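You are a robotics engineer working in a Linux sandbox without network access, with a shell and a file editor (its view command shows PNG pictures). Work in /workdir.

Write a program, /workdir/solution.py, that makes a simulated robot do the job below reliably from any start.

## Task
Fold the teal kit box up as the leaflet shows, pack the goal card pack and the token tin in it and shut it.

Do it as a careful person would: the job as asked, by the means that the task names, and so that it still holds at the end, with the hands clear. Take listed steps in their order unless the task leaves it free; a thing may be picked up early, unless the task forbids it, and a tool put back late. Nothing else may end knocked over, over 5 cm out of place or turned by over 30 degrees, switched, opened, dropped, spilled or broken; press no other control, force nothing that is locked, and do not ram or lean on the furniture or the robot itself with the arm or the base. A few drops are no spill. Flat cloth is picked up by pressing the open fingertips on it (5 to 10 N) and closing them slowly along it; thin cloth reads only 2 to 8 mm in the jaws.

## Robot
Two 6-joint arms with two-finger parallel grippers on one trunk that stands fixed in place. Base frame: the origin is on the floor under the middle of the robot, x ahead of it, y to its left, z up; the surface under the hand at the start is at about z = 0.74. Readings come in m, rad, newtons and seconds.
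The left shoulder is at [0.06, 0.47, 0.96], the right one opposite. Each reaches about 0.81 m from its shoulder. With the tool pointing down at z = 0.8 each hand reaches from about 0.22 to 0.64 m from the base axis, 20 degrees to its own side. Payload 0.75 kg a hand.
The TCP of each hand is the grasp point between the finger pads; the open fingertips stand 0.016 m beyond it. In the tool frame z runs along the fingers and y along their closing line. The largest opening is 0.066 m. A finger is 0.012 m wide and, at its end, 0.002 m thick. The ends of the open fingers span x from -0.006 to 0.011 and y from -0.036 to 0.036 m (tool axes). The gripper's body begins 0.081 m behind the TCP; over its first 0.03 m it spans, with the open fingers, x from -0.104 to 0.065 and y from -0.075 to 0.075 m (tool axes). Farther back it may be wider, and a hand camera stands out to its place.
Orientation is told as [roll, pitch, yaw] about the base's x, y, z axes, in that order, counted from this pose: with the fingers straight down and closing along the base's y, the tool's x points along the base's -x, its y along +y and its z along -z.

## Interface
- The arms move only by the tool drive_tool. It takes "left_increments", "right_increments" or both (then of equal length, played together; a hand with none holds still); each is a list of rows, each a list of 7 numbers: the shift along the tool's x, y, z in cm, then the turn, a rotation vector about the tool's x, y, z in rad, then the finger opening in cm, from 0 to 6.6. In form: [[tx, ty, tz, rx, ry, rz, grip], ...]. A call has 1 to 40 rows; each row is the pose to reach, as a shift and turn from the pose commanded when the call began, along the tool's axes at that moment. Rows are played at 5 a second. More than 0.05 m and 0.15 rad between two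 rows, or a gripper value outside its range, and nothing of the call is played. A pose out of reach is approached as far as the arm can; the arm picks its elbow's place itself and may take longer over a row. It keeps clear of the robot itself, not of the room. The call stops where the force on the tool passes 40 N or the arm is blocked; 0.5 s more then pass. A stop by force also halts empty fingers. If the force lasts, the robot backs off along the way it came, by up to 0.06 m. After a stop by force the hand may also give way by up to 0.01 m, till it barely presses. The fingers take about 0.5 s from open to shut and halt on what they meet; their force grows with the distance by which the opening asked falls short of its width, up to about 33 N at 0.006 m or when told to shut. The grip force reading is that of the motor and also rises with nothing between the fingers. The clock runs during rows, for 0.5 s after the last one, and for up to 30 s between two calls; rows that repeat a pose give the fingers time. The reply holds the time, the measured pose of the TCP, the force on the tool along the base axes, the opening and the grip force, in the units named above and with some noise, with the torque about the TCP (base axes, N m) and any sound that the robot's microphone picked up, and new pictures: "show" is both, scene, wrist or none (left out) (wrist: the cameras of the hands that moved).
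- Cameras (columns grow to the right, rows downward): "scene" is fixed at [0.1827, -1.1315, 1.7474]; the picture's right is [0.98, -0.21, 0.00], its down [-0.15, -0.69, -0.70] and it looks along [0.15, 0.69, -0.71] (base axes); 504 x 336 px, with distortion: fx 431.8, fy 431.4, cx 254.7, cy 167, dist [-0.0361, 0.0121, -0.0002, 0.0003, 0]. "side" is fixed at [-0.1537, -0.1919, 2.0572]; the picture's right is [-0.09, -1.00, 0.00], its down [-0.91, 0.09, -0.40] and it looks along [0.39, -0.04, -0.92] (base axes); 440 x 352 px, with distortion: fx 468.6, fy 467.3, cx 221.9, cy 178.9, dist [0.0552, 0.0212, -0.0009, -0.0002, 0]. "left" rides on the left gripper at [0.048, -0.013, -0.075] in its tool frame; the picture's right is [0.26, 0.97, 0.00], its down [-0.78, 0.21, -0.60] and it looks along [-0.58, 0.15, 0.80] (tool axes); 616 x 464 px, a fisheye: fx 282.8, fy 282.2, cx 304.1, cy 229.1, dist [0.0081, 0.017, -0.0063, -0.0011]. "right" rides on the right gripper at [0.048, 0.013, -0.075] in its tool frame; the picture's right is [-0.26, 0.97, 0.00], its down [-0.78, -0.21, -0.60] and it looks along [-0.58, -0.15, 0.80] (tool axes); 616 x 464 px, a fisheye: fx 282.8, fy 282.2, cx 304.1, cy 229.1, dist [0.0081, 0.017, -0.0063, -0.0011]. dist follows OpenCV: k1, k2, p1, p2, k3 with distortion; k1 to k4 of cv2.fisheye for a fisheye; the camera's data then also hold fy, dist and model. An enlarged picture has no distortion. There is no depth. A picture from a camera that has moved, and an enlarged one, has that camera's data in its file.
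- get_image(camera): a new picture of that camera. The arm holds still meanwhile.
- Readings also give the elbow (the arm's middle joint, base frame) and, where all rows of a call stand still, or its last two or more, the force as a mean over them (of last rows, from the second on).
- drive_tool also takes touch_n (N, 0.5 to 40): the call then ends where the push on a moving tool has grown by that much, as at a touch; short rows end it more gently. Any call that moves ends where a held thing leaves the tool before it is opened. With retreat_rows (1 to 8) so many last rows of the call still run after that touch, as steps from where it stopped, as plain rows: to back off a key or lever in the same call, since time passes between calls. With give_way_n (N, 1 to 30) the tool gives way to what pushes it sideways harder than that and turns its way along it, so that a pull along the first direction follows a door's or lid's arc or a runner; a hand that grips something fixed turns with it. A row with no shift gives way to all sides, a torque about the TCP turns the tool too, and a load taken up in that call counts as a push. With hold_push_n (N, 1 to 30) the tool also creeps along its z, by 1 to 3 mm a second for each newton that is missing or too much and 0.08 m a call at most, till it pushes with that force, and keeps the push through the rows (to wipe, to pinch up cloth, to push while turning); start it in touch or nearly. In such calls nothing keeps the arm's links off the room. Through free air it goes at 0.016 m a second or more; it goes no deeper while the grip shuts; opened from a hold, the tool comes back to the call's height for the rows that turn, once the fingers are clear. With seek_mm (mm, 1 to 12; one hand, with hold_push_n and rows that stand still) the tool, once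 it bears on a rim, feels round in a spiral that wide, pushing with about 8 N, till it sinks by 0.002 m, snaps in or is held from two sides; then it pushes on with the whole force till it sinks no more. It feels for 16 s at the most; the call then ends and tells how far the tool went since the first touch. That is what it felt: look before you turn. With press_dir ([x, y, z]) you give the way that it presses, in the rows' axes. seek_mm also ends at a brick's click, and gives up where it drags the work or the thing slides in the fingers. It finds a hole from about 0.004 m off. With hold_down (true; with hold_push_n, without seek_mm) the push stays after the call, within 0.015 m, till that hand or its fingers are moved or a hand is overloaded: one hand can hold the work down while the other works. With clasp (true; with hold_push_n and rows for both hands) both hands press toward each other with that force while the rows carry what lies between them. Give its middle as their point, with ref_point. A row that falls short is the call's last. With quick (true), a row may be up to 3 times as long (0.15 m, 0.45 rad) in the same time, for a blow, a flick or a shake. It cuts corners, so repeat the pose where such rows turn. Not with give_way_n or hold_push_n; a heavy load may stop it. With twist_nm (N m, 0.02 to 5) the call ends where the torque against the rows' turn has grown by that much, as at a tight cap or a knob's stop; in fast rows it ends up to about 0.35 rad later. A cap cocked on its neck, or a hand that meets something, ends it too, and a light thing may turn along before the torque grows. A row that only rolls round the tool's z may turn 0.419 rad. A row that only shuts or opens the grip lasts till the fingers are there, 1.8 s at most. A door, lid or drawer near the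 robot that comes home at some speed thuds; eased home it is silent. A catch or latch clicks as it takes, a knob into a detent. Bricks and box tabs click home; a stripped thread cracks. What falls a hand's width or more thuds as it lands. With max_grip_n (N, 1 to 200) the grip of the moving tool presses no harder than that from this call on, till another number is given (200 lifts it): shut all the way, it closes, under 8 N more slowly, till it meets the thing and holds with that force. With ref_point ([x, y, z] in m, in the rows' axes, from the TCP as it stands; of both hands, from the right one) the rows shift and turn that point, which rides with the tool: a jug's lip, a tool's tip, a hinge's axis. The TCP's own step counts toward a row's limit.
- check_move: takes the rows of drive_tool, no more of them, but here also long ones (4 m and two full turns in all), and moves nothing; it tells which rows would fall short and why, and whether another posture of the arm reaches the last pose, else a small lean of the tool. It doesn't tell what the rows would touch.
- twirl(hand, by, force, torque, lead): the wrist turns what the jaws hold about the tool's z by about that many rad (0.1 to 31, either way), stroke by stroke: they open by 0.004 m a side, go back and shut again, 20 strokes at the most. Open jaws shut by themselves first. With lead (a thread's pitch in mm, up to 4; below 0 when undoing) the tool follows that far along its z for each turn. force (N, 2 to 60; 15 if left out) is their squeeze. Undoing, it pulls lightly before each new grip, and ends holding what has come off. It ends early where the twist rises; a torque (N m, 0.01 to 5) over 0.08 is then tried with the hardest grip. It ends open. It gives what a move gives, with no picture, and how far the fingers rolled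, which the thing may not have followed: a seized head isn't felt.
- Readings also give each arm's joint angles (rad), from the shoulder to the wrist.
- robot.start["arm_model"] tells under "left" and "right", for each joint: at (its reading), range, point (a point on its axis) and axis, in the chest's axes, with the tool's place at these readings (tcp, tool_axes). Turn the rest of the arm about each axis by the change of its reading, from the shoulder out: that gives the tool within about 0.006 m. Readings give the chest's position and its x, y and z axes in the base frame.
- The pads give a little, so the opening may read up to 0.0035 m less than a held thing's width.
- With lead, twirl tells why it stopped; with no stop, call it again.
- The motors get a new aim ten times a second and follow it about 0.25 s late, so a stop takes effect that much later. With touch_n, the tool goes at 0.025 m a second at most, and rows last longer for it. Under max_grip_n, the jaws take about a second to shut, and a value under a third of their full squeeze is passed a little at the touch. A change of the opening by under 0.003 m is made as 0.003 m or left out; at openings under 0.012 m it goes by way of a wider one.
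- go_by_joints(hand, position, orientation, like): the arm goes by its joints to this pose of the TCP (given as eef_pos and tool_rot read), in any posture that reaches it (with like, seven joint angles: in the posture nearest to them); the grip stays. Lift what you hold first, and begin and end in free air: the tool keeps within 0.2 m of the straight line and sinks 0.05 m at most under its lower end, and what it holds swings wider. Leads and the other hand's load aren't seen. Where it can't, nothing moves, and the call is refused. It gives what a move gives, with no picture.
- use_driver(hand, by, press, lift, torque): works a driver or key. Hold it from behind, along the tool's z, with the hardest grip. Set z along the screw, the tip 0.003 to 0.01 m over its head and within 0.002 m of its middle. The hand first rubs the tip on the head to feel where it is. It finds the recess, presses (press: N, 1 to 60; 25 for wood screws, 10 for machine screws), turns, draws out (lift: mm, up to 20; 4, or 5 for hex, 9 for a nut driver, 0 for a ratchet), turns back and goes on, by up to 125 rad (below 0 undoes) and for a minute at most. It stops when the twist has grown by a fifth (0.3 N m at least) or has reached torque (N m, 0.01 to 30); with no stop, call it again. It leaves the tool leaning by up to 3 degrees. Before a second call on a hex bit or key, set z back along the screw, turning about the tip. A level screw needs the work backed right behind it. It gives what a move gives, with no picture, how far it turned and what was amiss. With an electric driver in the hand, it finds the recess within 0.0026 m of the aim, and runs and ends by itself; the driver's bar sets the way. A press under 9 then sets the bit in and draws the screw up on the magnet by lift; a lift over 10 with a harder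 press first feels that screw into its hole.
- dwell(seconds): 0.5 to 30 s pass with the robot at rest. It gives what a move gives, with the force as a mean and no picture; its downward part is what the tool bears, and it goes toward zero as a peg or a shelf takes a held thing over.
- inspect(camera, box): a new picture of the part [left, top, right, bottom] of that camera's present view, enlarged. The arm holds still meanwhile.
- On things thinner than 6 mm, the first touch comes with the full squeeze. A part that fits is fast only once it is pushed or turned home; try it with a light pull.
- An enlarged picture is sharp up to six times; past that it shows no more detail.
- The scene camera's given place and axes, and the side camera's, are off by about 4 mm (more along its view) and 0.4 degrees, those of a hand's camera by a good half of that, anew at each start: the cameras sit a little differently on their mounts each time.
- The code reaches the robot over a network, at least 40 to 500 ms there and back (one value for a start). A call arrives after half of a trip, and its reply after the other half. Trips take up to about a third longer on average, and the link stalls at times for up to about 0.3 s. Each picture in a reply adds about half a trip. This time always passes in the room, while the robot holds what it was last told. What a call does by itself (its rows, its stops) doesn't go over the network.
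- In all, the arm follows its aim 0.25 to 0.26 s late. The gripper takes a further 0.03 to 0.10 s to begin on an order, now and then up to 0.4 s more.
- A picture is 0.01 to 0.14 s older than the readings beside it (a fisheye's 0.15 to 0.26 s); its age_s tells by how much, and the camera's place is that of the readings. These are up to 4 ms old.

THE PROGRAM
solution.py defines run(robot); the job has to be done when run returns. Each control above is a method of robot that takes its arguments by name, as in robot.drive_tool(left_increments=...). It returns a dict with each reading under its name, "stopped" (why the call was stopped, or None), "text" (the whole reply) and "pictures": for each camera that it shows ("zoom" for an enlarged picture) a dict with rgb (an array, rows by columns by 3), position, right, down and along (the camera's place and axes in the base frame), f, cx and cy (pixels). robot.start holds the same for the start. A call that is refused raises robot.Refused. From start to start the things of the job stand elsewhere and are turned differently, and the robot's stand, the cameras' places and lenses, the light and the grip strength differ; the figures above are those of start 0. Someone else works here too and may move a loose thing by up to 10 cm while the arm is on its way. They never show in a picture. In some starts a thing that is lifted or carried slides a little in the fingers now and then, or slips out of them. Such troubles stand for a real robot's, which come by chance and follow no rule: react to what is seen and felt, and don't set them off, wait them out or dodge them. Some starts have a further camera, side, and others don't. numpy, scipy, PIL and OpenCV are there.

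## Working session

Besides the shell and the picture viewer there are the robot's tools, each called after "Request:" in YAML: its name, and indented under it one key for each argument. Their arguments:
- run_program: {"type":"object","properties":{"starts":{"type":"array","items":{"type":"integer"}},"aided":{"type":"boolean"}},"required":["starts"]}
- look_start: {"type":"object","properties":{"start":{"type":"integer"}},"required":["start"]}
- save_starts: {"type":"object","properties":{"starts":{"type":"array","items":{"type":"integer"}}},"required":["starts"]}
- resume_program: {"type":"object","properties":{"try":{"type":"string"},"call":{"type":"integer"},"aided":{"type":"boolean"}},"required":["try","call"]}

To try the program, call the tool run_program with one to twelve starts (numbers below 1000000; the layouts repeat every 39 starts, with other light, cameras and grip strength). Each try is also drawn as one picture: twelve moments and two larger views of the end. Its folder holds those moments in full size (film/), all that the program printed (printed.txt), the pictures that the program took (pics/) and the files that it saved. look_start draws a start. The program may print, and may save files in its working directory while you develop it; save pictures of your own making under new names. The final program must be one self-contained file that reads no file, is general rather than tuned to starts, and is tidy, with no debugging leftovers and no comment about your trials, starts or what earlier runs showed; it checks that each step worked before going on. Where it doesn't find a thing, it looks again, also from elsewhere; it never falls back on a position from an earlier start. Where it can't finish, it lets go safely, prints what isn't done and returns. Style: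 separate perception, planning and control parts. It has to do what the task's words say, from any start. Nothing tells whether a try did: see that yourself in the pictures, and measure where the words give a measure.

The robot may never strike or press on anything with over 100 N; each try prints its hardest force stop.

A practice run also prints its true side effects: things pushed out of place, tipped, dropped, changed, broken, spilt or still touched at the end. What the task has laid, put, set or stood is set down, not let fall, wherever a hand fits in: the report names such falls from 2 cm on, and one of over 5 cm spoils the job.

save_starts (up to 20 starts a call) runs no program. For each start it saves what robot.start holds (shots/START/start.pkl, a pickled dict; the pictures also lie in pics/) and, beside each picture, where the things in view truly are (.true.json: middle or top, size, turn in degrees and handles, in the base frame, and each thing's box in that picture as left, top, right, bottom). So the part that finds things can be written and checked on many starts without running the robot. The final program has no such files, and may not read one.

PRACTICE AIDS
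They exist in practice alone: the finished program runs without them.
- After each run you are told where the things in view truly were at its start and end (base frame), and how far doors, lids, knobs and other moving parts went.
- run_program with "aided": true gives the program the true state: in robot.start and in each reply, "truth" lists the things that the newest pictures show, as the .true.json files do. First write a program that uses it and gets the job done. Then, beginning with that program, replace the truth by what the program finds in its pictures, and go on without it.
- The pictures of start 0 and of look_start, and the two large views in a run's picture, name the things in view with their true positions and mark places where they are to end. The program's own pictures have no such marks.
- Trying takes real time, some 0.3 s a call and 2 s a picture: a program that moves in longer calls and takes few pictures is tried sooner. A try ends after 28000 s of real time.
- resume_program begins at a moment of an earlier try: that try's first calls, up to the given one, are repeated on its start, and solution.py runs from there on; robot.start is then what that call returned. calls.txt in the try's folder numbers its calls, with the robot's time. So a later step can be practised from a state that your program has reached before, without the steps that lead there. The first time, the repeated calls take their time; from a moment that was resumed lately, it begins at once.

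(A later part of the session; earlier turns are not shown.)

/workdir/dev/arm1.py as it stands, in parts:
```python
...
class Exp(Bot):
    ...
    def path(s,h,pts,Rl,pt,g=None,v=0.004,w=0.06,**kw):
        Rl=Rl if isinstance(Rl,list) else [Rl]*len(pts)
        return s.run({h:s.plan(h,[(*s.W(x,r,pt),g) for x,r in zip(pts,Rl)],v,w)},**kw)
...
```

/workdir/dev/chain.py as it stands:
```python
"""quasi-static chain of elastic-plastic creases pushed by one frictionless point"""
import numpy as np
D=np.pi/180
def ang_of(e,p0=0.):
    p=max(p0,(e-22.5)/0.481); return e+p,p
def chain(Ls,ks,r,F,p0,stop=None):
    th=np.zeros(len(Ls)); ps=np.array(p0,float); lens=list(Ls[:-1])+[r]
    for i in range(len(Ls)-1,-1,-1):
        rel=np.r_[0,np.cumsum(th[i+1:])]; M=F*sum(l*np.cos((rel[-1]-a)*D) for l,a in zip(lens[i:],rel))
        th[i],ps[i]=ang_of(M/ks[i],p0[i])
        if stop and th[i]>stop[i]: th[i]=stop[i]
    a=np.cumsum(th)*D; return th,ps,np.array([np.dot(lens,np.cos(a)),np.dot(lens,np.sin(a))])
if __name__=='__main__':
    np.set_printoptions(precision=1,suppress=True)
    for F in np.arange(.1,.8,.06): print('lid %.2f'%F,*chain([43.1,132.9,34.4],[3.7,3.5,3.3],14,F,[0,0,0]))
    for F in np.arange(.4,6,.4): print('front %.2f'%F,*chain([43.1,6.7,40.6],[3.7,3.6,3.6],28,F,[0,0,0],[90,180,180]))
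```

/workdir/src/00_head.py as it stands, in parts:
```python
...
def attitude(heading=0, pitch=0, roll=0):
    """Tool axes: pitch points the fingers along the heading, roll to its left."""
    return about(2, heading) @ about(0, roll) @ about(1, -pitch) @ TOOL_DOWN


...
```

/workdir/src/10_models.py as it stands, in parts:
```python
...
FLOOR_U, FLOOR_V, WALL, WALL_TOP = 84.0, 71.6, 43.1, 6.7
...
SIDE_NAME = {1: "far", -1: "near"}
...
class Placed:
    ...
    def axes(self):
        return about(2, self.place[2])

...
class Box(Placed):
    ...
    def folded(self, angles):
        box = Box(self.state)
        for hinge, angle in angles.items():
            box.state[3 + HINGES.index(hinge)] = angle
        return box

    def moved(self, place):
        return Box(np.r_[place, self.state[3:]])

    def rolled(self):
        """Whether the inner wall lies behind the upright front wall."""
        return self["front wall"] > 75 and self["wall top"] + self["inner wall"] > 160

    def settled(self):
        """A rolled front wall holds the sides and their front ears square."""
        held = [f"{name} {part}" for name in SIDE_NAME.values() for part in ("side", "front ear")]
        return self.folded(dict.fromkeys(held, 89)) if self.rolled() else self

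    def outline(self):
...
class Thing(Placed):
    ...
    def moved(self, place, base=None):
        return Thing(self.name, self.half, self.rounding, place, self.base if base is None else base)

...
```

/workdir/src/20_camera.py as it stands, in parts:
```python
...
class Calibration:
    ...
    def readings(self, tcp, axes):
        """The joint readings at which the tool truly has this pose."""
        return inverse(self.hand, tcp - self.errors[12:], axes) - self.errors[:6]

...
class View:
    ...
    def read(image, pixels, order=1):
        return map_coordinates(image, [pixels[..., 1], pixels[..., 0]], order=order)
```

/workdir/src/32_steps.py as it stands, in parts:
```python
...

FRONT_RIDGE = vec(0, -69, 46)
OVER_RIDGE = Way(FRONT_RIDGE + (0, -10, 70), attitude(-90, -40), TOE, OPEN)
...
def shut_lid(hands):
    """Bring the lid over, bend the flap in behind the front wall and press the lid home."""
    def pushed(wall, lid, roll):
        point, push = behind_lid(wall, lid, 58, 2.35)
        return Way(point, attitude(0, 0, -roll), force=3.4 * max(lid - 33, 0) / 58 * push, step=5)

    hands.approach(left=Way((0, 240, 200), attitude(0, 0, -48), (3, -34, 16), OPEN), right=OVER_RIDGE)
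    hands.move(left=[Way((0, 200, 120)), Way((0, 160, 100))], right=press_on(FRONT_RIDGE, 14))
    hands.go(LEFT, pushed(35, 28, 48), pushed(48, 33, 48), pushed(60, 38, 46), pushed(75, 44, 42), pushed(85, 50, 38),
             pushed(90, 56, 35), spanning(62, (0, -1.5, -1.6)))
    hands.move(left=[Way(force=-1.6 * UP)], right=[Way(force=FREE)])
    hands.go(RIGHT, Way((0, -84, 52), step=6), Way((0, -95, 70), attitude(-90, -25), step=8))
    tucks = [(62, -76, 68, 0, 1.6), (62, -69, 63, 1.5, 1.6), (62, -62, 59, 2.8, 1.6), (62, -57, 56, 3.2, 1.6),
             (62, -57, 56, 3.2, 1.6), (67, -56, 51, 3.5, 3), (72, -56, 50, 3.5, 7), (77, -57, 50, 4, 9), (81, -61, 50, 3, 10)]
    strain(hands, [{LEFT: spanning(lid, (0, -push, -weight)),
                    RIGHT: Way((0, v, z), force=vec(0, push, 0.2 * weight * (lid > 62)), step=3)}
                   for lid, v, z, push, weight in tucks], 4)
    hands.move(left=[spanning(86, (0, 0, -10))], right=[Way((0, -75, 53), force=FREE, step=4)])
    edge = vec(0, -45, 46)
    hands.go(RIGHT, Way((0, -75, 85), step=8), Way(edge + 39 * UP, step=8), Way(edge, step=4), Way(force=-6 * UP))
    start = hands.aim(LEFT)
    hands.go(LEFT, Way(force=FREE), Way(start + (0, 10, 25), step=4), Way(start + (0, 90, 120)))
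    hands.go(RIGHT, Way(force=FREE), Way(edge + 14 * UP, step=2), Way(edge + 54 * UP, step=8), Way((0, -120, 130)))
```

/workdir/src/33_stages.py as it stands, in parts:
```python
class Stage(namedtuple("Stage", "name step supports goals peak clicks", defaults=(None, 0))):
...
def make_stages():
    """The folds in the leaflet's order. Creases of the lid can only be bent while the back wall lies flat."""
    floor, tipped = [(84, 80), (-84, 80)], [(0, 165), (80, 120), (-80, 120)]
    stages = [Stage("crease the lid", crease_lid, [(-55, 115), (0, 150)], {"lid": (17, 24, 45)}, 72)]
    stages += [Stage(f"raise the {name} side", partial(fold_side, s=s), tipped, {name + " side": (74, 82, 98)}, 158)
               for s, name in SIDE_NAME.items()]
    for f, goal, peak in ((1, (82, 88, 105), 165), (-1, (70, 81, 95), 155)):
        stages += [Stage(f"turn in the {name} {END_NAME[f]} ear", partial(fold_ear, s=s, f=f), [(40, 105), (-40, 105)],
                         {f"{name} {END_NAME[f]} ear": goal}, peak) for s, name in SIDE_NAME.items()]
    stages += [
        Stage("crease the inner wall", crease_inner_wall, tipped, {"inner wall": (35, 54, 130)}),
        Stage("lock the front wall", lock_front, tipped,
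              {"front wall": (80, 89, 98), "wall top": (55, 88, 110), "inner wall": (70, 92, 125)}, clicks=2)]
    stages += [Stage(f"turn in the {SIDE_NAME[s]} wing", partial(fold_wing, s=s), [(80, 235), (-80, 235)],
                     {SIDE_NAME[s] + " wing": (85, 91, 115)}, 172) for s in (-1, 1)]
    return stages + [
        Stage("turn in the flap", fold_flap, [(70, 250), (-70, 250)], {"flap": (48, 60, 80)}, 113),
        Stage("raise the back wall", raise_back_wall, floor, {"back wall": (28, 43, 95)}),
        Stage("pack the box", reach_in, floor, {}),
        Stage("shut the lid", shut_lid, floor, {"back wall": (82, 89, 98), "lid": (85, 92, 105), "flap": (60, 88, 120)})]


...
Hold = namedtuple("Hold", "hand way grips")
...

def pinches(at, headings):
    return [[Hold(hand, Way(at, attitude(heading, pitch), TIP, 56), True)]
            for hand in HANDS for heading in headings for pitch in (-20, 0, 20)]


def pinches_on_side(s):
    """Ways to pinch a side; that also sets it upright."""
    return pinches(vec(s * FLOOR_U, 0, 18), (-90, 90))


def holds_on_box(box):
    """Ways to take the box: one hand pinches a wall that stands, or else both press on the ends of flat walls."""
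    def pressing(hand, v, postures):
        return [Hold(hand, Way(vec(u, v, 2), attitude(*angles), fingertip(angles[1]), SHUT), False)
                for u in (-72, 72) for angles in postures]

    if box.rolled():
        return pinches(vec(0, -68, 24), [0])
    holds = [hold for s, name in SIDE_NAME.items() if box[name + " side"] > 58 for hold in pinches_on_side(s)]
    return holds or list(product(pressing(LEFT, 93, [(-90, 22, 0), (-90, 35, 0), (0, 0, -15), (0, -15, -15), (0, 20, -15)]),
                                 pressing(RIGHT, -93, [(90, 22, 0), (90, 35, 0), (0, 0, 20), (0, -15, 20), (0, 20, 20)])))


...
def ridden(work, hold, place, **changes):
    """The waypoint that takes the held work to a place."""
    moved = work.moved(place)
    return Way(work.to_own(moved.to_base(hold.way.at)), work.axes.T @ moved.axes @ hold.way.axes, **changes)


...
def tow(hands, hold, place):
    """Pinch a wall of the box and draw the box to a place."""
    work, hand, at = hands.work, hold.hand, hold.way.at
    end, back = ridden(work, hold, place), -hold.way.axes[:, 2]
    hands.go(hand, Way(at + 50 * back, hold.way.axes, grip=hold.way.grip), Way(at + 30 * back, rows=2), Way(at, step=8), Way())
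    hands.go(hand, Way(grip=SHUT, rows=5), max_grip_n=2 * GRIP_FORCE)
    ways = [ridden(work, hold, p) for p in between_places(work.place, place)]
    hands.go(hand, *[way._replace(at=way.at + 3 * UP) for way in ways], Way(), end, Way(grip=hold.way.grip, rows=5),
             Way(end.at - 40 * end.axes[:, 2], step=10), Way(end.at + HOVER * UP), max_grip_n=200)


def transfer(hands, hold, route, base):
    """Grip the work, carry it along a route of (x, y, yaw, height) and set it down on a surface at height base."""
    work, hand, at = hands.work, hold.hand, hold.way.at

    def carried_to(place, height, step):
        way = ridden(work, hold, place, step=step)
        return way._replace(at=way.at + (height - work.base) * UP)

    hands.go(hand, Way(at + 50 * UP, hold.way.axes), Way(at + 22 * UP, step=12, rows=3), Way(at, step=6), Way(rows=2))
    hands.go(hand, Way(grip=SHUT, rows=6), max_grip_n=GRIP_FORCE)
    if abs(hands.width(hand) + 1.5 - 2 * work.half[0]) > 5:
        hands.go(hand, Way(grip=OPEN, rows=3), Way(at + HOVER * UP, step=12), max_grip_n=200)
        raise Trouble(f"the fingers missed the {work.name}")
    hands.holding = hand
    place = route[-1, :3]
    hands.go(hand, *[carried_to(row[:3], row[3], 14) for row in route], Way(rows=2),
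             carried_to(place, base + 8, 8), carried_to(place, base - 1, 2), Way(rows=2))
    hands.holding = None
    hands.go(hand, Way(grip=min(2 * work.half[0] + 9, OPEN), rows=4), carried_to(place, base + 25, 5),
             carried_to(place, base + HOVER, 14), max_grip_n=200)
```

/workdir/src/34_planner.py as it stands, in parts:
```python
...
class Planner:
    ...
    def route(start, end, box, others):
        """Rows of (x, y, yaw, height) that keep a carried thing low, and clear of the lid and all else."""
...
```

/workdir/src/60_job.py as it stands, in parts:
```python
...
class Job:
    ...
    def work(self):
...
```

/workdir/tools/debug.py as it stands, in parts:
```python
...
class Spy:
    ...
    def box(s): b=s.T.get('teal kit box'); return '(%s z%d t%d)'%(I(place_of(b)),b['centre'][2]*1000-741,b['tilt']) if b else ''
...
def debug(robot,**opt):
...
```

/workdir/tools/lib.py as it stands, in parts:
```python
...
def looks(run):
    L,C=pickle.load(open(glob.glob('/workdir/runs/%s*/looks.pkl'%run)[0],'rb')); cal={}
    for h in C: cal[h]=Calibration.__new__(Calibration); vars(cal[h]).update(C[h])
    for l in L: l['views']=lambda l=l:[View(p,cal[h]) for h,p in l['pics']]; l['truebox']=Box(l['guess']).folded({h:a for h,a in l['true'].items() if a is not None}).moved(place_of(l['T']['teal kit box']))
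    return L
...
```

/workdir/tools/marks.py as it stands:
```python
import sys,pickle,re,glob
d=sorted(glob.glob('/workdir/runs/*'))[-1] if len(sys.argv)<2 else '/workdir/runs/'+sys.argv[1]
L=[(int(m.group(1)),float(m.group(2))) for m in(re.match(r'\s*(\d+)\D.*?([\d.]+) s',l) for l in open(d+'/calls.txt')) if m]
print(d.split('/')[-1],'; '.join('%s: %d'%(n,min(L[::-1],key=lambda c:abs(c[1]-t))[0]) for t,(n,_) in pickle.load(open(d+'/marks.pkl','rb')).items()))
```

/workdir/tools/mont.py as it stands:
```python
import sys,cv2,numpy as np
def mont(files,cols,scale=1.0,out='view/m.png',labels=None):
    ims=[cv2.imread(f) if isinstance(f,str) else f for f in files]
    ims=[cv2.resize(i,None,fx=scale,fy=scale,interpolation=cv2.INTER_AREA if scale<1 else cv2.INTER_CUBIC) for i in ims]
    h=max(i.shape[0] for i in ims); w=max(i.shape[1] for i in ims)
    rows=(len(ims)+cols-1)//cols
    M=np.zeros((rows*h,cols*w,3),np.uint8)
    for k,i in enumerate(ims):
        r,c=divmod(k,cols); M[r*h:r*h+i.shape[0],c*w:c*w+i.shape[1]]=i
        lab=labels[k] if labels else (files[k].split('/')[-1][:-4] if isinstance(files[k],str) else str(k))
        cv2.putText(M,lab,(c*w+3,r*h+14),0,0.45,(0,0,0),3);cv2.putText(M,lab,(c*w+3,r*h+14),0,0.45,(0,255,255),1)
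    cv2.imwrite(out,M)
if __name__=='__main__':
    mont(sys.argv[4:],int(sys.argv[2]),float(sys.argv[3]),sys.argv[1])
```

View /workdir/runs/067_start0/film.png

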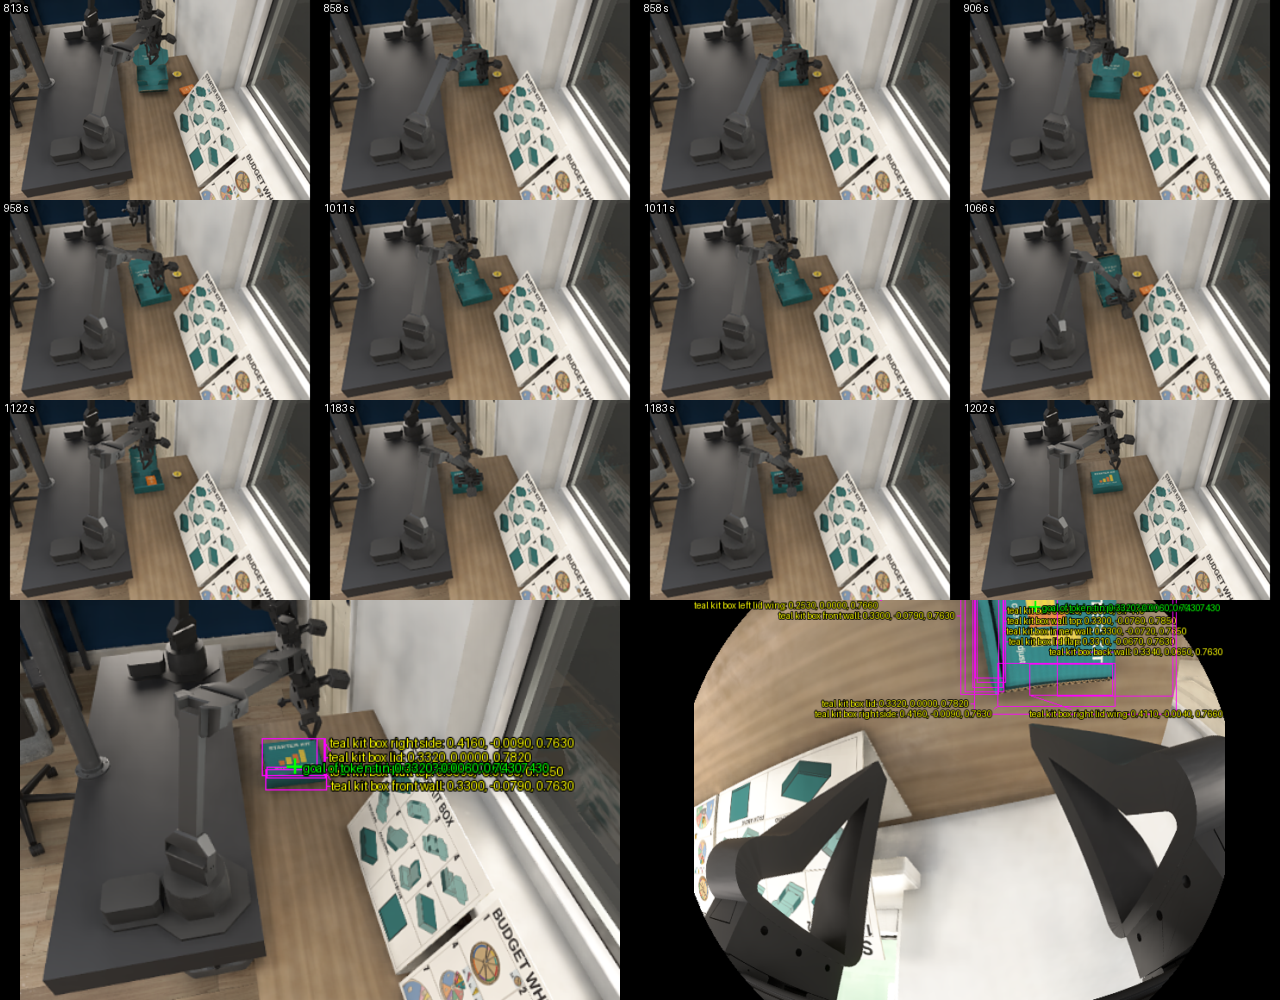

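```bash
cd /workdir; python3 - <<'E'
import pickle
exec(open('/workdir/tools/lib.py').read())
L,_=pickle.load(open('runs/067_start0/looks.pkl','rb'))
for l in L: print(round(l['t']),{k:(None if v is None else round(v)) for k,v in l['true'].items() if k in('wall top','inner wall','lid','flap','back wall') or 'wing' in k})
E
sed -n '/^14 shut/,$p' runs/067_start0/out.txt | cut -c1-180
```

```text
882 {'wall top': 87, 'inner wall': 92, 'back wall': 0, 'lid': 22, 'flap': 1, 'far wing': 0, 'near wing': 0}
902 {'wall top': 84, 'inner wall': 95, 'back wall': -1, 'lid': 23, 'flap': 1, 'far wing': 0, 'near wing': 0}
943 {'wall top': 84, 'inner wall': 95, 'back wall': -2, 'lid': 21, 'flap': 1, 'far wing': 0, 'near wing': 93}
963 {'wall top': 82, 'inner wall': 97, 'back wall': 0, 'lid': 22, 'flap': 1, 'far wing': 0, 'near wing': 93}
1003 {'wall top': 82, 'inner wall': 97, 'back wall': -2, 'lid': 21, 'flap': 1, 'far wing': 94, 'near wing': 93}
1038 {'wall top': 82, 'inner wall': 97, 'back wall': -2, 'lid': 21, 'flap': 60, 'far wing': 94, 'near wing': 93}
1076 {'wall top': 82, 'inner wall': 97, 'back wall': 35, 'lid': 31, 'flap': 61, 'far wing': 94, 'near wing': 93}
1097 {'wall top': 80, 'inner wall': 99, 'back wall': 35, 'lid': 30, 'flap': 61, 'far wing': 94, 'near wing': 93}
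1124 {'wall top': 80, 'inner wall': 99, 'back wall': 35, 'lid': 30, 'flap': 61, 'far wing': 94, 'near wing': 93}
1152 {'wall top': 80, 'inner wall': 99, 'back wall': 35, 'lid': 30, 'flap': 61, 'far wing': 94, 'near wing': 93}
1202 {'wall top': 80, 'inner wall': 99, 'back wall': 87, 'lid': 95, 'flap': 85, 'far wing': 94, 'near wing': 92}
14 shut the lid
  act m45 more 0
    1156.8 l(0 240 200)e(-1 -1 -1)f(0 0 0)w66 r(0 -79 116)e(-2 0 -4)f(0 0 0)w64 bw=? lid=30 flap=61 (334 -8 -1 z0 t0)
    1159.6 l(0 160 100)e(-1 0 -1)f(0 0 0)w66 r(0 -69 46)e(-3 -8 -9)f(0 0 -14)w64 bw=35 lid=30 flap=61 (334 -8 -1 z0 t0)
    1167.7 l(0 19 75)e(0 1 -3)f(0 -1 -2)w66 bw=91 lid=62 flap=61 (334 -8 -1 z1 t0)
    1168.8 l(0 19 75)e(0 1 -3)f(0 0 -2)w66 r(0 -69 46)e(-3 -6 -7)f(0 0 0)w64 bw=91 lid=63 flap=61 (334 -8 -1 z0 t0)
    1170.6 r(0 -95 70)e(-1 0 -2)f(0 0 0)w64 bw=91 lid=63 flap=61 (334 -8 -1 z0 t0)
    1172.7 l(0 19 75)e(0 0 -3)f(0 0 -2)w66 r(0 -76 68)e(0 -5 -4)f(0 0 0)w64 bw=90 lid=63 flap=65 (334 -9 -1 z0 t0)
    1173.9 l(0 19 75)e(2 -1 -2)f(-1 -1 0)w66 r(0 -69 63)e(2 -3 -4)f(0 2 1)w64 bw=91 lid=61 flap=87 (335 -10 -1 z0 t0)
    1175.2 l(0 19 75)e(1 -2 0)f(-1 -1 1)w66 r(0 -62 59)e(1 0 -1)f(-1 3 4)w64 bw=91 lid=59 flap=106 (336 -12 -1 z0 t0)
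    1176.2 l(0 19 75)e(1 -3 0)f(-1 -1 1)w66 r(0 -57 56)e(0 2 1)f(-1 3 4)w64 bw=91 lid=59 flap=118 (335 -13 -1 z0 t0)
    1177.1 l(0 19 75)e(1 -3 0)f(-2 0 1)w66 r(0 -57 56)e(0 3 1)f(-1 2 4)w64 bw=90 lid=60 flap=120 (335 -13 -1 z0 t0)
    1178.1 l(0 17 70)e(1 -2 3)f(-2 -1 -1)w66 r(0 -56 51)e(0 3 2)f(-1 2 4)w64 bw=90 lid=62 flap=122 (335 -13 -1 z0 t0)
    1179.2 l(0 15 65)e(1 0 2)f(-2 0 -6)w66 r(0 -56 50)e(-1 3 -1)f(-1 1 4)w64 bw=88 lid=70 flap=127 (335 -13 -1 z0 t0)
    1180.2 l(0 14 60)e(1 0 6)f(-2 -1 -9)w66 r(0 -57 50)e(-1 1 -3)f(-1 1 5)w64 bw=88 lid=71 flap=125 (335 -13 -1 z0 t0)
    1181.3 l(0 12 56)e(1 2 -1)f(-1 -2 -13)w66 r(0 -61 50)e(-3 -3 -8)f(-1 1 5)w64 bw=86 lid=84 flap=116 (335 -12 -2 z0 t0)
    1182.8 l(0 11 51)e(-2 5 -9)f(0 0 -10)w66 r(0 -75 53)e(-1 -1 -3)f(0 0 0)w64 bw=88 lid=95 flap=85 (332 -7 -1 z0 t0)
    1187.2 r(0 -45 46)e(-4 -4 -8)f(0 0 -6)w64 bw=88 lid=95 flap=85 (332 -7 -1 z0 t0)
    1191.0 l(0 101 171)e(2 -1 -2)f(0 0 0)w66 bw=89 lid=94 flap=86 (332 -7 -1 z0 t0)
    1195.5 r(0 -120 130)e(-1 0 -2)f(0 0 0)w64 bw=87 lid=95 flap=85 (332 -7 -1 z0 t0)
  1202 see (328 -8 -2) moved (-2 2 -1) true(332 -7 -1 z0 t0) bw=86/87 lid=84/94 flap=133/84 n397
DONE
t 1202 wall 484 cpu 18 calls 236
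```

```bash
cd /workdir; sed -n '/^12 raise/,/^14 shut/p' runs/067_start0/out.txt | cut -c1-180; python3 tools/marks.py 067_start0 | cut -c230-; sed -n 226,228p dev/steps.py; sed -n 286,295p dev/steps.py
```

```text
12 raise the back wall
  act m26 more 0
    1044.1 l(0 310 130)e(-1 1 -1)f(0 0 0)w0 r(0 -79 116)e(-2 -1 -3)f(0 0 0)w66 bw=? lid=21 (354 -103 6 z1 t0)
    1048.1 l(0 215 20)e(-2 1 -1)f(0 0 0)w0 r(0 -69 46)e(-5 -7 -6)f(0 0 -14)w66 bw=-2 lid=22 (354 -103 6 z4 t3)
    1055.0 l(0 116 10)e(0 1 -1)f(0 -3 0)w0 bw=5 lid=54 (355 -104 6 z2 t1)
    1056.0 l(0 109 11)e(2 5 -3)f(0 -2 2)w0 r(0 -69 46)e(-3 -9 -8)f(0 1 -15)w65 bw=11 lid=51 (356 -106 6 z1 t0)
    1057.3 l(0 103 18)e(3 5 -6)f(0 -5 2)w0 r(0 -69 46)e(-1 -12 -8)f(0 1 -15)w65 bw=16 lid=49 (358 -109 6 z0 t0)
    1058.6 l(0 95 25)e(6 -2 8)f(0 -5 3)w0 r(0 -69 46)e(0 -14 -8)f(0 1 -15)w66 bw=50 lid=24 (360 -111 6 z0 t0)
    1060.2 l(0 85 32)e(2 -5 10)f(0 -7 0)w0 r(0 -69 46)e(0 -14 -8)f(0 2 -15)w66 bw=70 lid=26 (360 -111 6 z0 t0)
    1061.7 l(0 73 34)e(-14 -6 -3)f(0 -7 -4)w0 r(0 -69 46)e(0 -14 -8)f(0 2 -15)w66 bw=91 lid=28 (360 -111 6 z0 t0)
    1062.5 l(0 71 34)e(-9 -2 -5)f(0 -5 -3)w0 r(0 -69 46)e(0 -14 -8)f(0 2 -15)w66 bw=84 lid=28 (360 -111 6 z0 t0)
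    1066.0 l(0 150 35)e(-1 1 -2)f(0 0 0)w0 r(0 -69 46)e(0 -15 -8)f(0 0 -15)w65 bw=35 lid=32 (360 -111 6 z0 t0)
    1068.8 l(0 250 200)e(-1 0 -1)f(0 0 0)w0 r(0 -69 116)e(0 -1 -2)f(0 0 0)w66 bw=? lid=31 (358 -103 5 z0 t0)
  1076 see (354 -105 5) moved (4 1 -1) true(358 -103 5 z0 t0) bw=36/34 n712
13 pack the box
  slide to (334 -4 0)
  1097 see (336 -8 0) moved (2 -4 0) true(340 -7 0 z0 t0) n768
  goal card pack right grip p27 (550 -120 -78)>(363 -9 0) m17
    1103.8 r(0 0 7)e(3 -4 -6)f(0 0 0)w66 lid=30 (340 -7 0 z0 t0)
    1106.5 r(0 0 7)e(2 -3 -6)f(0 0 0)w55 lid=30 (340 -7 0 z0 t0)
    1114.2 r(-148 -156 8)e(2 -4 -4)f(0 0 0)w55 lid=30 (340 -7 0 z0 t0)
    1117.8 r(-148 -156 84)e(1 0 -3)f(0 0 0)w64 lid=30 (339 -7 0 z0 t0)
  1124 see (335 -8 0) moved (-2 1 0) true(339 -7 0 z0 t0) n733
   now (360 -8 0) own (25 2 0) true (362 -6 0) z3
  token tin left grip p27 (523 23 240)>(297 -9 240) m3
    1131.0 l(0 0 7)e(0 0 -3)f(0 0 0)w65 lid=30 (339 -7 0 z0 t0)
    1133.9 l(0 0 7)e(0 1 -2)f(0 0 0)w52 lid=30 (339 -7 0 z0 t0)
    1142.2 l(140 -182 8)e(-4 4 3)f(0 0 0)w52 lid=30 (338 -7 0 z1 t0)
    1146.7 l(140 -182 84)e(0 -1 -1)f(0 0 0)w63 lid=30 (334 -8 -1 z0 t0)
  1152 see (330 -9 -1) moved (-5 0 0) true(334 -8 -1 z0 t0) n683
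   now (296 -7 0) own (-34 2 0) true (300 -5 -111) z3
14 shut the lid
t: 274; 7 crease the inner wall: 291; 7 act: 304; 8 lock the front wall: 313; 8 act: 326; 8 act: 344; 9 turn in the near wing: 376; 9 act: 382; 10 turn in the far wing: 418; 10 act: 424; 11 act: 460; 12 act: 488; 13 pack the box: 512; 13 shift: 518; 13 shift: 530; 14 act: 542
def tophold(b):
    b.setbox(); b.go(Rt,W(TH+[0,-10,70],TA,(-3,0,16),66,w=0.13),W(TH+[0,0,10],v=12),W(TH,v=3),W(F=(0,0,-14))); b.pic(Rt); b.st('hold',(Rt,),'wall top')
def bwall(a,r,off=1.35):
def shut2(b,s=58):
    S=lambda t: b.st(t,(L,Rt),*LN); b.setbox()
    way=lambda a,c,t: W(lchain(a,c,s,2.35)[0],att(0,0,-t),(3,-34,16),66,F=3.4*max(c-33,0)/s*lchain(a,c,s)[1],v=5)
    b.angles.update({'back wall':48,'lid':30}); b.go(L,W((0,175,80)),W((0,160,100),att(0,0,-48),(3,-34,16),66,w=0.12)); b.angles.update({'back wall':90,'lid':60})
    for k in(((35,28,48),(48,33,48),(60,38,46)),((75,44,42),(85,50,38)),((90,56,35),)): b.go(L,*[way(*x) for x in k]); S(str(k[-1]))
    b.go(L,span(62,(0,-1.5,-1.6))); S('span')
def both(b,ways,res,lim=4,gain=.7):
    for h,w in ways.items(): w.F=np.array(w.F,float)+res[h]
    b.move(**{h:[w] for h,w in ways.items()})
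    for h in ways: res[h]=res[h]+gain*b.missing(h); res[h]*=min(1,lim/(np.linalg.norm(res[h])+1e-9))
```

```bash
cd /workdir; cat src/20_camera.py src/26_scene.py; cat tools/track.py tools/lib.py
```

```text
# ======================================================================================
# Perception
# ======================================================================================

class Calibration:
    """Errors of an arm's joint readings (6), of its camera's mount (3 + 3) and of its foot (3).

    It also keeps the table's colour as that camera sees it.
    """

    SPREAD = np.repeat([0.02, 0.05, 3.0, 0.005, 2.5], 3)

    def __init__(self, hand, start):
        self.hand = hand
        self.errors = np.zeros(len(self.SPREAD))
        self.wood = np.ones(3)
        tcp, axes = tool_pose(start, hand)
        place, camera_axes = self.stated(start["pictures"][hand])
        self.mount = (place - tcp) @ axes, axes.T @ camera_axes

    @staticmethod
    def stated(picture):
        axes = np.array([picture["right"], picture["down"], picture["along"]]).T
        return 1000 * np.array(picture["position"]), Rotation.from_matrix(axes).as_matrix()

    def joints(self, picture):
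        """The joint readings at which a picture was taken."""
        place, camera_axes = self.stated(picture)
        axes = camera_axes @ self.mount[1].T
        return inverse(self.hand, place - axes @ self.mount[0], axes)

    def tool(self, joints):
        """The true TCP and tool axes at given joint readings."""
        tcp, axes, _, _ = forward(self.hand, joints + self.errors[:6])
        return tcp + self.errors[12:], axes

    def readings(self, tcp, axes):
        """The joint readings at which the tool truly has this pose."""
        return inverse(self.hand, tcp - self.errors[12:], axes) - self.errors[:6]

    def camera(self, joints):
        """The camera's true place and axes."""
        tcp, axes = self.tool(joints)
        return tcp + axes @ (self.mount[0] + self.errors[6:9]), axes @ rotation(self.errors[9:12]) @ self.mount[1]


class View:
    """A picture of a hand's fisheye camera with its colour maps."""

    def __init__(self, picture, calibration):
        self.hand, self.wood = calibration.hand, calibration.wood
        self.joints = calibration.joints(picture)
        self.place, self.axes = calibration.camera(self.joints)
        self.focal = vec(picture["f"], picture["fy"])
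        self.centre = vec(picture["cx"], picture["cy"])
        self.distortion = picture["dist"]
        self.rgb = rgb = cv2.GaussianBlur(np.asarray(picture["rgb"], np.float32), (0, 0), 0.7)
        self.contrast = (rgb[..., 1] + rgb[..., 2]) / 2 - rgb[..., 0]
        self.teal = self.contrast / (rgb.mean(-1) + 12)
        self.known = self.unobstructed(calibration)
        self.cover = self.known * np.where(self.teal > 0.25, 1, -2)

    def unobstructed(self, calibration):
        """1 where neither the camera's own open fingers nor other dark robot parts are in the way."""
        light = self.rgb.max(-1)
        dark = (light < 0.55 * np.median(light[:len(light) // 2])) & (self.teal < 0.25)
        blocked = cv2.morphologyEx(dark.astype(np.uint8), cv2.MORPH_OPEN, np.ones((9, 9), np.uint8))
        place, axes = calibration.mount[0] + calibration.errors[6:9], calibration.mount[1]
        for finger in fingers(OPEN):
            ribs = np.linspace(finger[:4], finger[4:] + (finger[4:] - finger[:4]) * 0.3, 12).reshape(-1, 3)
            hull = cv2.convexHull(self.pixels((ribs - place) @ axes).astype(np.int32))
            cv2.fillConvexPoly(blocked, hull, 1)
            cv2.polylines(blocked, [hull], True, 1, 12)
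        return 1 - cv2.dilate(blocked, np.ones((7, 7), np.uint8)).astype(np.float32)

    def pixels(self, points):
        """Pixels of points that are given in the camera's own axes."""
        radius = np.hypot(points[..., 0], points[..., 1]) + 1e-9
        angle = np.arctan2(radius, points[..., 2])
        bent = angle * np.polyval([*self.distortion[::-1], 1], np.minimum(angle, 1.4) ** 2)
        return points[..., :2] * (bent / radius)[..., None] * self.focal + self.centre

    def project(self, points):
        return self.pixels((points - self.place) @ self.axes)

    @staticmethod
    def read(image, pixels, order=1):
        return map_coordinates(image, [pixels[..., 1], pixels[..., 0]], order=order)


def plane(xs, ys, height=0.0):
    x, y = np.meshgrid(xs, ys, indexing="ij")
    return np.dstack([x, y, np.full(x.shape, TABLE + height)])


def colours(view, points):
    """The colours at points in the base frame; NaN where the camera doesn't see them."""
    pixels = view.project(points)
    rgb = np.stack([view.read(view.rgb[..., k], pixels) for k in range(3)], -1) + 1
    return np.where(view.read(view.known, pixels)[..., None] > 0.99, rgb, np.nan)


def wood_colour(views, blank):
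    """The table's colour round the blank."""
    points = plane(*[np.arange(-150, 151, 6) + c for c in blank.place[:2]])
    rgb = np.vstack([colours(view, points).reshape(-1, 3) for view in views])
    return np.median(rgb[rgb[:, 0] > rgb[:, 1]], 0)


def find_room(views, blank):
    """Find where the wooden top gives way to the pale wall and to the leaflet."""
    xs, ys = np.arange(220, 820, 3.0), np.arange(-500, 460, 3.0)
    votes = 0
    for view in views:
        rgb = colours(view, plane(xs, ys)) / view.wood
        teal = rgb[..., 1] > 1.6 * rgb[..., 0]
        votes = votes + np.where(np.isnan(rgb[..., 0]) | teal, 0, np.where(rgb[..., 2] > 1.25 * rgb[..., 0], -1, 1))
    wood = np.sign(votes) + 0.05

    def border(steps, profile):
        return steps[np.cumsum(profile).argmax()] + 1.5 * np.sign(steps[1] - steps[0])

    def band(steps, low, high):
        return (steps > low) & (steps < high)

    middle = blank.place[1]
    far = border(xs, wood[:, band(ys, middle - 10, middle + 120)].mean(1))
    left, right = ys > middle, ys < middle + 50
    end = border(ys[left], wood[band(xs, far - 70, far - 15)].mean(0)[left])
    edge = border(ys[right][::-1], wood[band(xs, far - 190, far - 90)].mean(0)[right][::-1])
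    foot = border(xs, wood[:, band(ys, edge - 110, edge - 15)].mean(1))
    return Room(far, end, foot, edge)


def thing_colour(view, thing):
    """How much each pixel looks like the tin's yellow top or the orange pack, from 0 to 1."""
    red, green, blue = np.moveaxis((view.rgb + 1) / view.wood, -1, 0)
    if thing.round:
        like = np.minimum((0.86 - blue / green) / 0.16, (green / red - 0.9) / 0.08)
        like = np.minimum(like, (1.6 - green / red) / 0.15)
    else:
        like = (0.9 - green / red) / 0.16
    like = np.clip(np.minimum(like, (view.rgb[..., 0] - 35) / 20), 0, 1).astype(np.float32)
    return cv2.morphologyEx(like, cv2.MORPH_CLOSE, np.ones((7, 7), np.uint8))


def spot_thing(views, maps, thing, xs, ys):
    """The place in a region at which the pictures show the most of the thing's colour."""
    points = plane(xs, ys, thing.base + THING_HEIGHT)
    pixels = [view.project(points) for view in views]
    seen = sum(view.read(view.known, p) for view, p in zip(views, pixels))
    colour = sum(view.read(view.known * like, p) for view, like, p in zip(views, maps, pixels))
    share = cv2.GaussianBlur(colour, (0, 0), 4) / (cv2.GaussianBlur(seen, (0, 0), 4) + 0.25)
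    return points.reshape(-1, 3)[share.argmax(), :2]


def rim_agreement(view, like, thing, places, width, box):
    """For each place, the sum of the colour steps across the thing's outline, and the weight of what is in view."""
    inner, outer = (thing.rim(inset + 3 * thing.round) for inset in (width, -width))
    facing = outer - inner if thing.round else np.sign(inner) * (np.abs(inner / (*(thing.half - width), np.inf)) > 0.999)
    inner, outer, facing = (points @ about(2, -places[:, 2]) for points in (inner, outer, facing))
    shift = np.c_[places[:, :2], np.full(len(places), TABLE)][:, None]
    if not thing.round:
        shift = shift - THING_HEIGHT * UP * (((view.place - inner - shift) * facing).sum(-1, keepdims=True) > 0)
    inner, outer = inner + shift, outer + shift
    middle = inner[len(inner) // 2]
    clear = ~hidden(middle, -1, view.place, *box.frames())
    inner, outer = view.project(inner), view.project(outer)
    weight = view.read(view.known, inner) * view.read(view.known, outer) * clear
    return (weight * (view.read(like, inner) - view.read(like, outer))).sum(1), weight.sum(1)


def find_thing(views, thing, box, room, near=None):
    """Find a thing on the table or in the box, or only near its last place; None if it isn't clearly seen."""
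    maps = [thing_colour(view, thing) for view in views]
    if near:
        xs, ys = (np.arange(-near, near + 1, 3.0) + c for c in thing.place[:2])
    else:
        xs, ys = np.arange(170, room.far, 3.0), np.arange(-560, room.end, 3.0)
    place = vec(*spot_thing(views, maps, thing, xs, ys), 0)
    on_box = thing.moved(place, 0).distance(box.points()).min() < -1
    thing = thing.moved(place, CARD * on_box)
    for step, reach, turn, count, width in ((6, 6, 15, 6, 6), (2, 3, 4, 3, 4), (0.7, 3, 1.3, 3, 3)):
        shifts = np.arange(-reach, reach + 1) * step
        turns = [0] if thing.round else np.arange(-count, count + 1) * turn
        places = place + np.array(list(product(shifts, shifts, turns)))
        steps, weights = np.sum([rim_agreement(view, like, thing, places, width, box)
                                 for view, like in zip(views, maps)], 0)
        best = (steps - 0.4 * weights).argmax()
        place = places[best]
    return thing.moved(place) if steps[best] > 0.55 * weights[best] and weights[best] > 28 else None
"""offline tracker check: track.py run [run...]"""
exec(open('/workdir/tools/lib.py').read())
for r in sys.argv[1:]:
  for i,l in enumerate(looks(r)):
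    if not l['loose'] and not os.environ.get('ALL'): continue
    t=time.time(); f=track_box(l['views'](),Box(l['guess']),l['loose']); b=f.box; T=l['true']
    print(r,i,b.place-l['truebox'].place,*['%s=%d/%s(n%d s%.1f)'%(h,b[h],T[h] if T[h] is None else round(T[h]),f.matched[NAMES.index(h)],f.spread[3+HINGES.index(h)]) for h in HINGES if h in l['loose'] or T[h] is not None and abs(T[h]-b[h])>5],'%.1fs'%(time.time()-t))
import glob,sys,pickle,json,os,time
for _f in sorted(glob.glob('/workdir/src/[0-8]*.py')): exec(compile(open(_f).read(),_f,'exec'))
np.set_printoptions(precision=1,suppress=True,linewidth=190)
sys.path.insert(0,'/workdir/tools')
from mont import mont
def start(n): return pickle.load(open('/workdir/shots/%d/start.pkl'%n,'rb'))
def truth0(n):
    T={}
    for f in glob.glob('/workdir/shots/%d/pics/*.true.json'%n):
        for t in json.load(open(f))['things']: T[t['name']]=t
    return T
def overlay(view,box,reach=2,base=None):
    im=np.clip(view.rgb[...,::-1],0,255).astype(np.uint8).copy() if base is None else base
    im[view.known<.5]=im[view.known<.5]//2+np.array([40,0,40],np.uint8)
    _,_,px,n=visible_edges(view,box); o,f=find_edges(view,px,n,reach)
    for p,a,b in zip(px,o,f): cv2.circle(im,tuple(np.round(p*8).astype(int).tolist()),8,(0,255,0) if b and abs(a)<1 else (0,255,255) if b else (0,0,255),-1,cv2.LINE_AA,3)
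    return im
LAY=[(640,225),(650,245),(645,225),(670,280),(600,280),(590,285),(705,210),(700,180),(595,290),(595,345),(600,280),(690,220),(730,270),(650,210),(645,340),(650,275),(595,335),(700,220),(700,140),(645,335)]
def room0(n): f,e=LAY[n]; return Room(f,e,f-215,e-480)
def place_of(t): return vec(*np.array(t['centre'][:2])*1000,t['yaw'])
def things0(n): T=truth0(n); return [t.moved(place_of(T[t.name])) for t in(PACK,TIN)]
def looks(run):
    L,C=pickle.load(open(glob.glob('/workdir/runs/%s*/looks.pkl'%run)[0],'rb')); cal={}
    for h in C: cal[h]=Calibration.__new__(Calibration); vars(cal[h]).update(C[h])
    for l in L: l['views']=lambda l=l:[View(p,cal[h]) for h,p in l['pics']]; l['truebox']=Box(l['guess']).folded({h:a for h,a in l['true'].items() if a is not None}).moved(place_of(l['T']['teal kit box']))
    return L
def crop(view,box,im,pad=12,size=420):
    px=view.project(box.outline()); lo=np.clip(px.min(0)-pad,0,None).astype(int); hi=(px.max(0)+pad).astype(int); c=im[lo[1]:hi[1],lo[0]:hi[0]]; k=size/max(c.shape[:2]); c=cv2.resize(c,None,fx=k,fy=k,interpolation=cv2.INTER_CUBIC)
    o=np.zeros((size,size,3),np.uint8); o[:c.shape[0],:c.shape[1]]=c[:size,:size]; return o
```

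```bash
cd /workdir; nproc; cat > /tmp/e.py <<'E'
import sys; sys.path.insert(0,'/workdir/tools'); from sub import sub
sub('src/32_steps.py','FRONT_RIDGE = vec(0, -69, 46)','FRONT_RIDGE = vec(0, -62, 45)')
sub('src/32_steps.py','hands.go(RIGHT, Way((0, -84, 52), step=6), Way((0, -95, 70), attitude(-90, -25), step=8))','hands.go(RIGHT, Way((0, -68, 54), step=5), Way((0, -84, 57), step=6), Way((0, -95, 70), attitude(-90, -25), step=8))')
s=open('src/33_stages.py').read()
a=s.index('def pinches(at'); b=s.index('def holds_on_box')
s=s[:a]+'''def pinches_on_side(s):
    """Ways to pinch a side; that also sets it upright."""
    return [[Hold(hand, Way(vec(s * FLOOR_U, 0, 18), attitude(heading, pitch), TIP, 56), True)]
            for hand in HANDS for heading in (-90, 90) for pitch in (-20, 0, 20)]


'''+s[b:]
s=s.replace('''    if box.rolled():
        return pinches(vec(0, -68, 24), [0])
''','').replace("one hand pinches a wall that stands","one hand pinches a side that stands").replace("Pinch a wall of the box","Pinch a side of the box")
s=s.replace('''    hands.go(hand, Way(at + 50 * UP, hold.way.axes), Way(at + 22 * UP, step=12, rows=3), Way(at, step=6), Way(rows=2))
''','''    hands.go(hand, Way(at + 50 * UP, hold.way.axes), Way(at + 24 * UP, step=12, rows=3), Way(rows=2))
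    hands.go(hand, Way(at + 0.8 * (hands.aim(hand) - hands.tip(hand)), step=6), Way(rows=2))
''')
s=s.replace('''    hands.go(hand, *[carried_to(row[:3], row[3], 14) for row in route], Way(rows=2),
             carried_to(place, base + 8, 8), carried_to(place, base - 1, 2), Way(rows=2))
''','''    slack = hands.tip(hand) - at
    hands.go(hand, *[carried_to(row[:3], row[3], 14) for row in route], carried_to(place, route[-1, 3] - 6, 2), Way(rows=2))
    slack = work.axes.T @ work.moved(place).axes @ slack + 0.8 * (hands.aim(hand) - hands.tip(hand))
    hands.go(hand, carried_to(place, base + 8, 8, slack), carried_to(place, base - 2, 2, slack), Way(rows=2))
''').replace('''    def carried_to(place, height, step):
        way = ridden(work, hold, place, step=step)
        return way._replace(at=way.at + (height - work.base) * UP)
''','''    def carried_to(place, height, step, slack=0):
        way = ridden(work, hold, place, step=step)
        return way._replace(at=way.at + (height - work.base) * UP + slack)
''').replace('''carried_to(place, base + 25, 5),''','''carried_to(place, base + 25, 5, slack),''')
s=s.replace('''{"back wall": (82, 89, 98), "lid": (85, 92, 105), "flap": (60, 88, 120)}''','''{"back wall": (82, 88, 98), "lid": (85, 94, 105)}''')
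open('src/33_stages.py','w').write(s)
sub('src/10_models.py','''        """A rolled front wall holds the sides and their front ears square."""
        held = [f"{name} {part}" for name in SIDE_NAME.values() for part in ("side", "front ear")]
        return self.folded(dict.fromkeys(held, 89)) if self.rolled() else self
''','''        """A rolled front wall holds the sides and their front ears square, and the flap of a shut lid."""
        held = {f"{name} {part}": 89 for name in SIDE_NAME.values() for part in ("side", "front ear")}
        if self["back wall"] + self["lid"] > 170:
            held["flap"] = 86
        return self.folded(held) if self.rolled() else self
''')
E
python3 /tmp/e.py; cat > solution.py <<'E'
exec(open('/workdir/tools/debug.py').read())
def run(robot): debug(robot, truth_angles=True)
E
cat > tools/brief.sh <<'E'
#!/bin/bash
# brief.sh RUNNO : compact logs
for d in /workdir/runs/$1_*; do echo "== $(basename $d)"; grep -v "^    [0-9]\|keys\|heard" $d/out.txt | sed -E 's/ moved / d/; s/ true\(.* (z[0-9-]+ t[0-9]+)\)/ \1/; s/ z[01] t0//; s/ see \(([^)]*)\)//; s/  slide to / >/; s/  act / /; s/ more 0//; s/^([0-9]+) [a-z].*/\n#\1/; s/stopped in row [0-9]+ //; s/ \(the readings.*//' | tr -d '\r' | awk 'BEGIN{ORS=""} /^$/{print "\n"; next} {print $0} END{print "\n"}' | sed -E 's/ +/ /g' | cut -c1-${2:-420}; done
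E
chmod +x tools/brief.sh; tools/brief.sh 067
```

```text
2
== 067_start0
 m17 882 d(4 -3 0) n647
#9 >(320 -46 -18) 902 d(1 -8 0) n715 m24 943 d(0 1 -2) Nw=94/92 n700
#10 >(348 -102 6) 963 d(-1 -4 0) n687 m26 1003 d(6 4 2) Fw=95/94 n672
#11 m38 1038 d(-3 -1 -2) flap=60/60 n662
#12 m26 1076 d(4 1 -1) bw=36/34 n712
#13 >(334 -4 0) 1097 d(2 -4 0) n768 goal card pack right grip p27 (550 -120 -78)>(363 -9 0) m17 1124 d(-2 1 0) n733 now (360 -8 0) own (25 2 0) true (362 -6 0) z3 token tin left grip p27 (523 23 240)>(297 -9 240) m3 1152 d(-5 0 0) n683 now (296 -7 0) own (-34 2 0) true (300 -5 -111) z3
#14 m45 1202 d(-2 2 -1) bw=86/87 lid=84/94 flap=133/84 n397DONEt 1202 wall 484 cpu 18 calls 236
```

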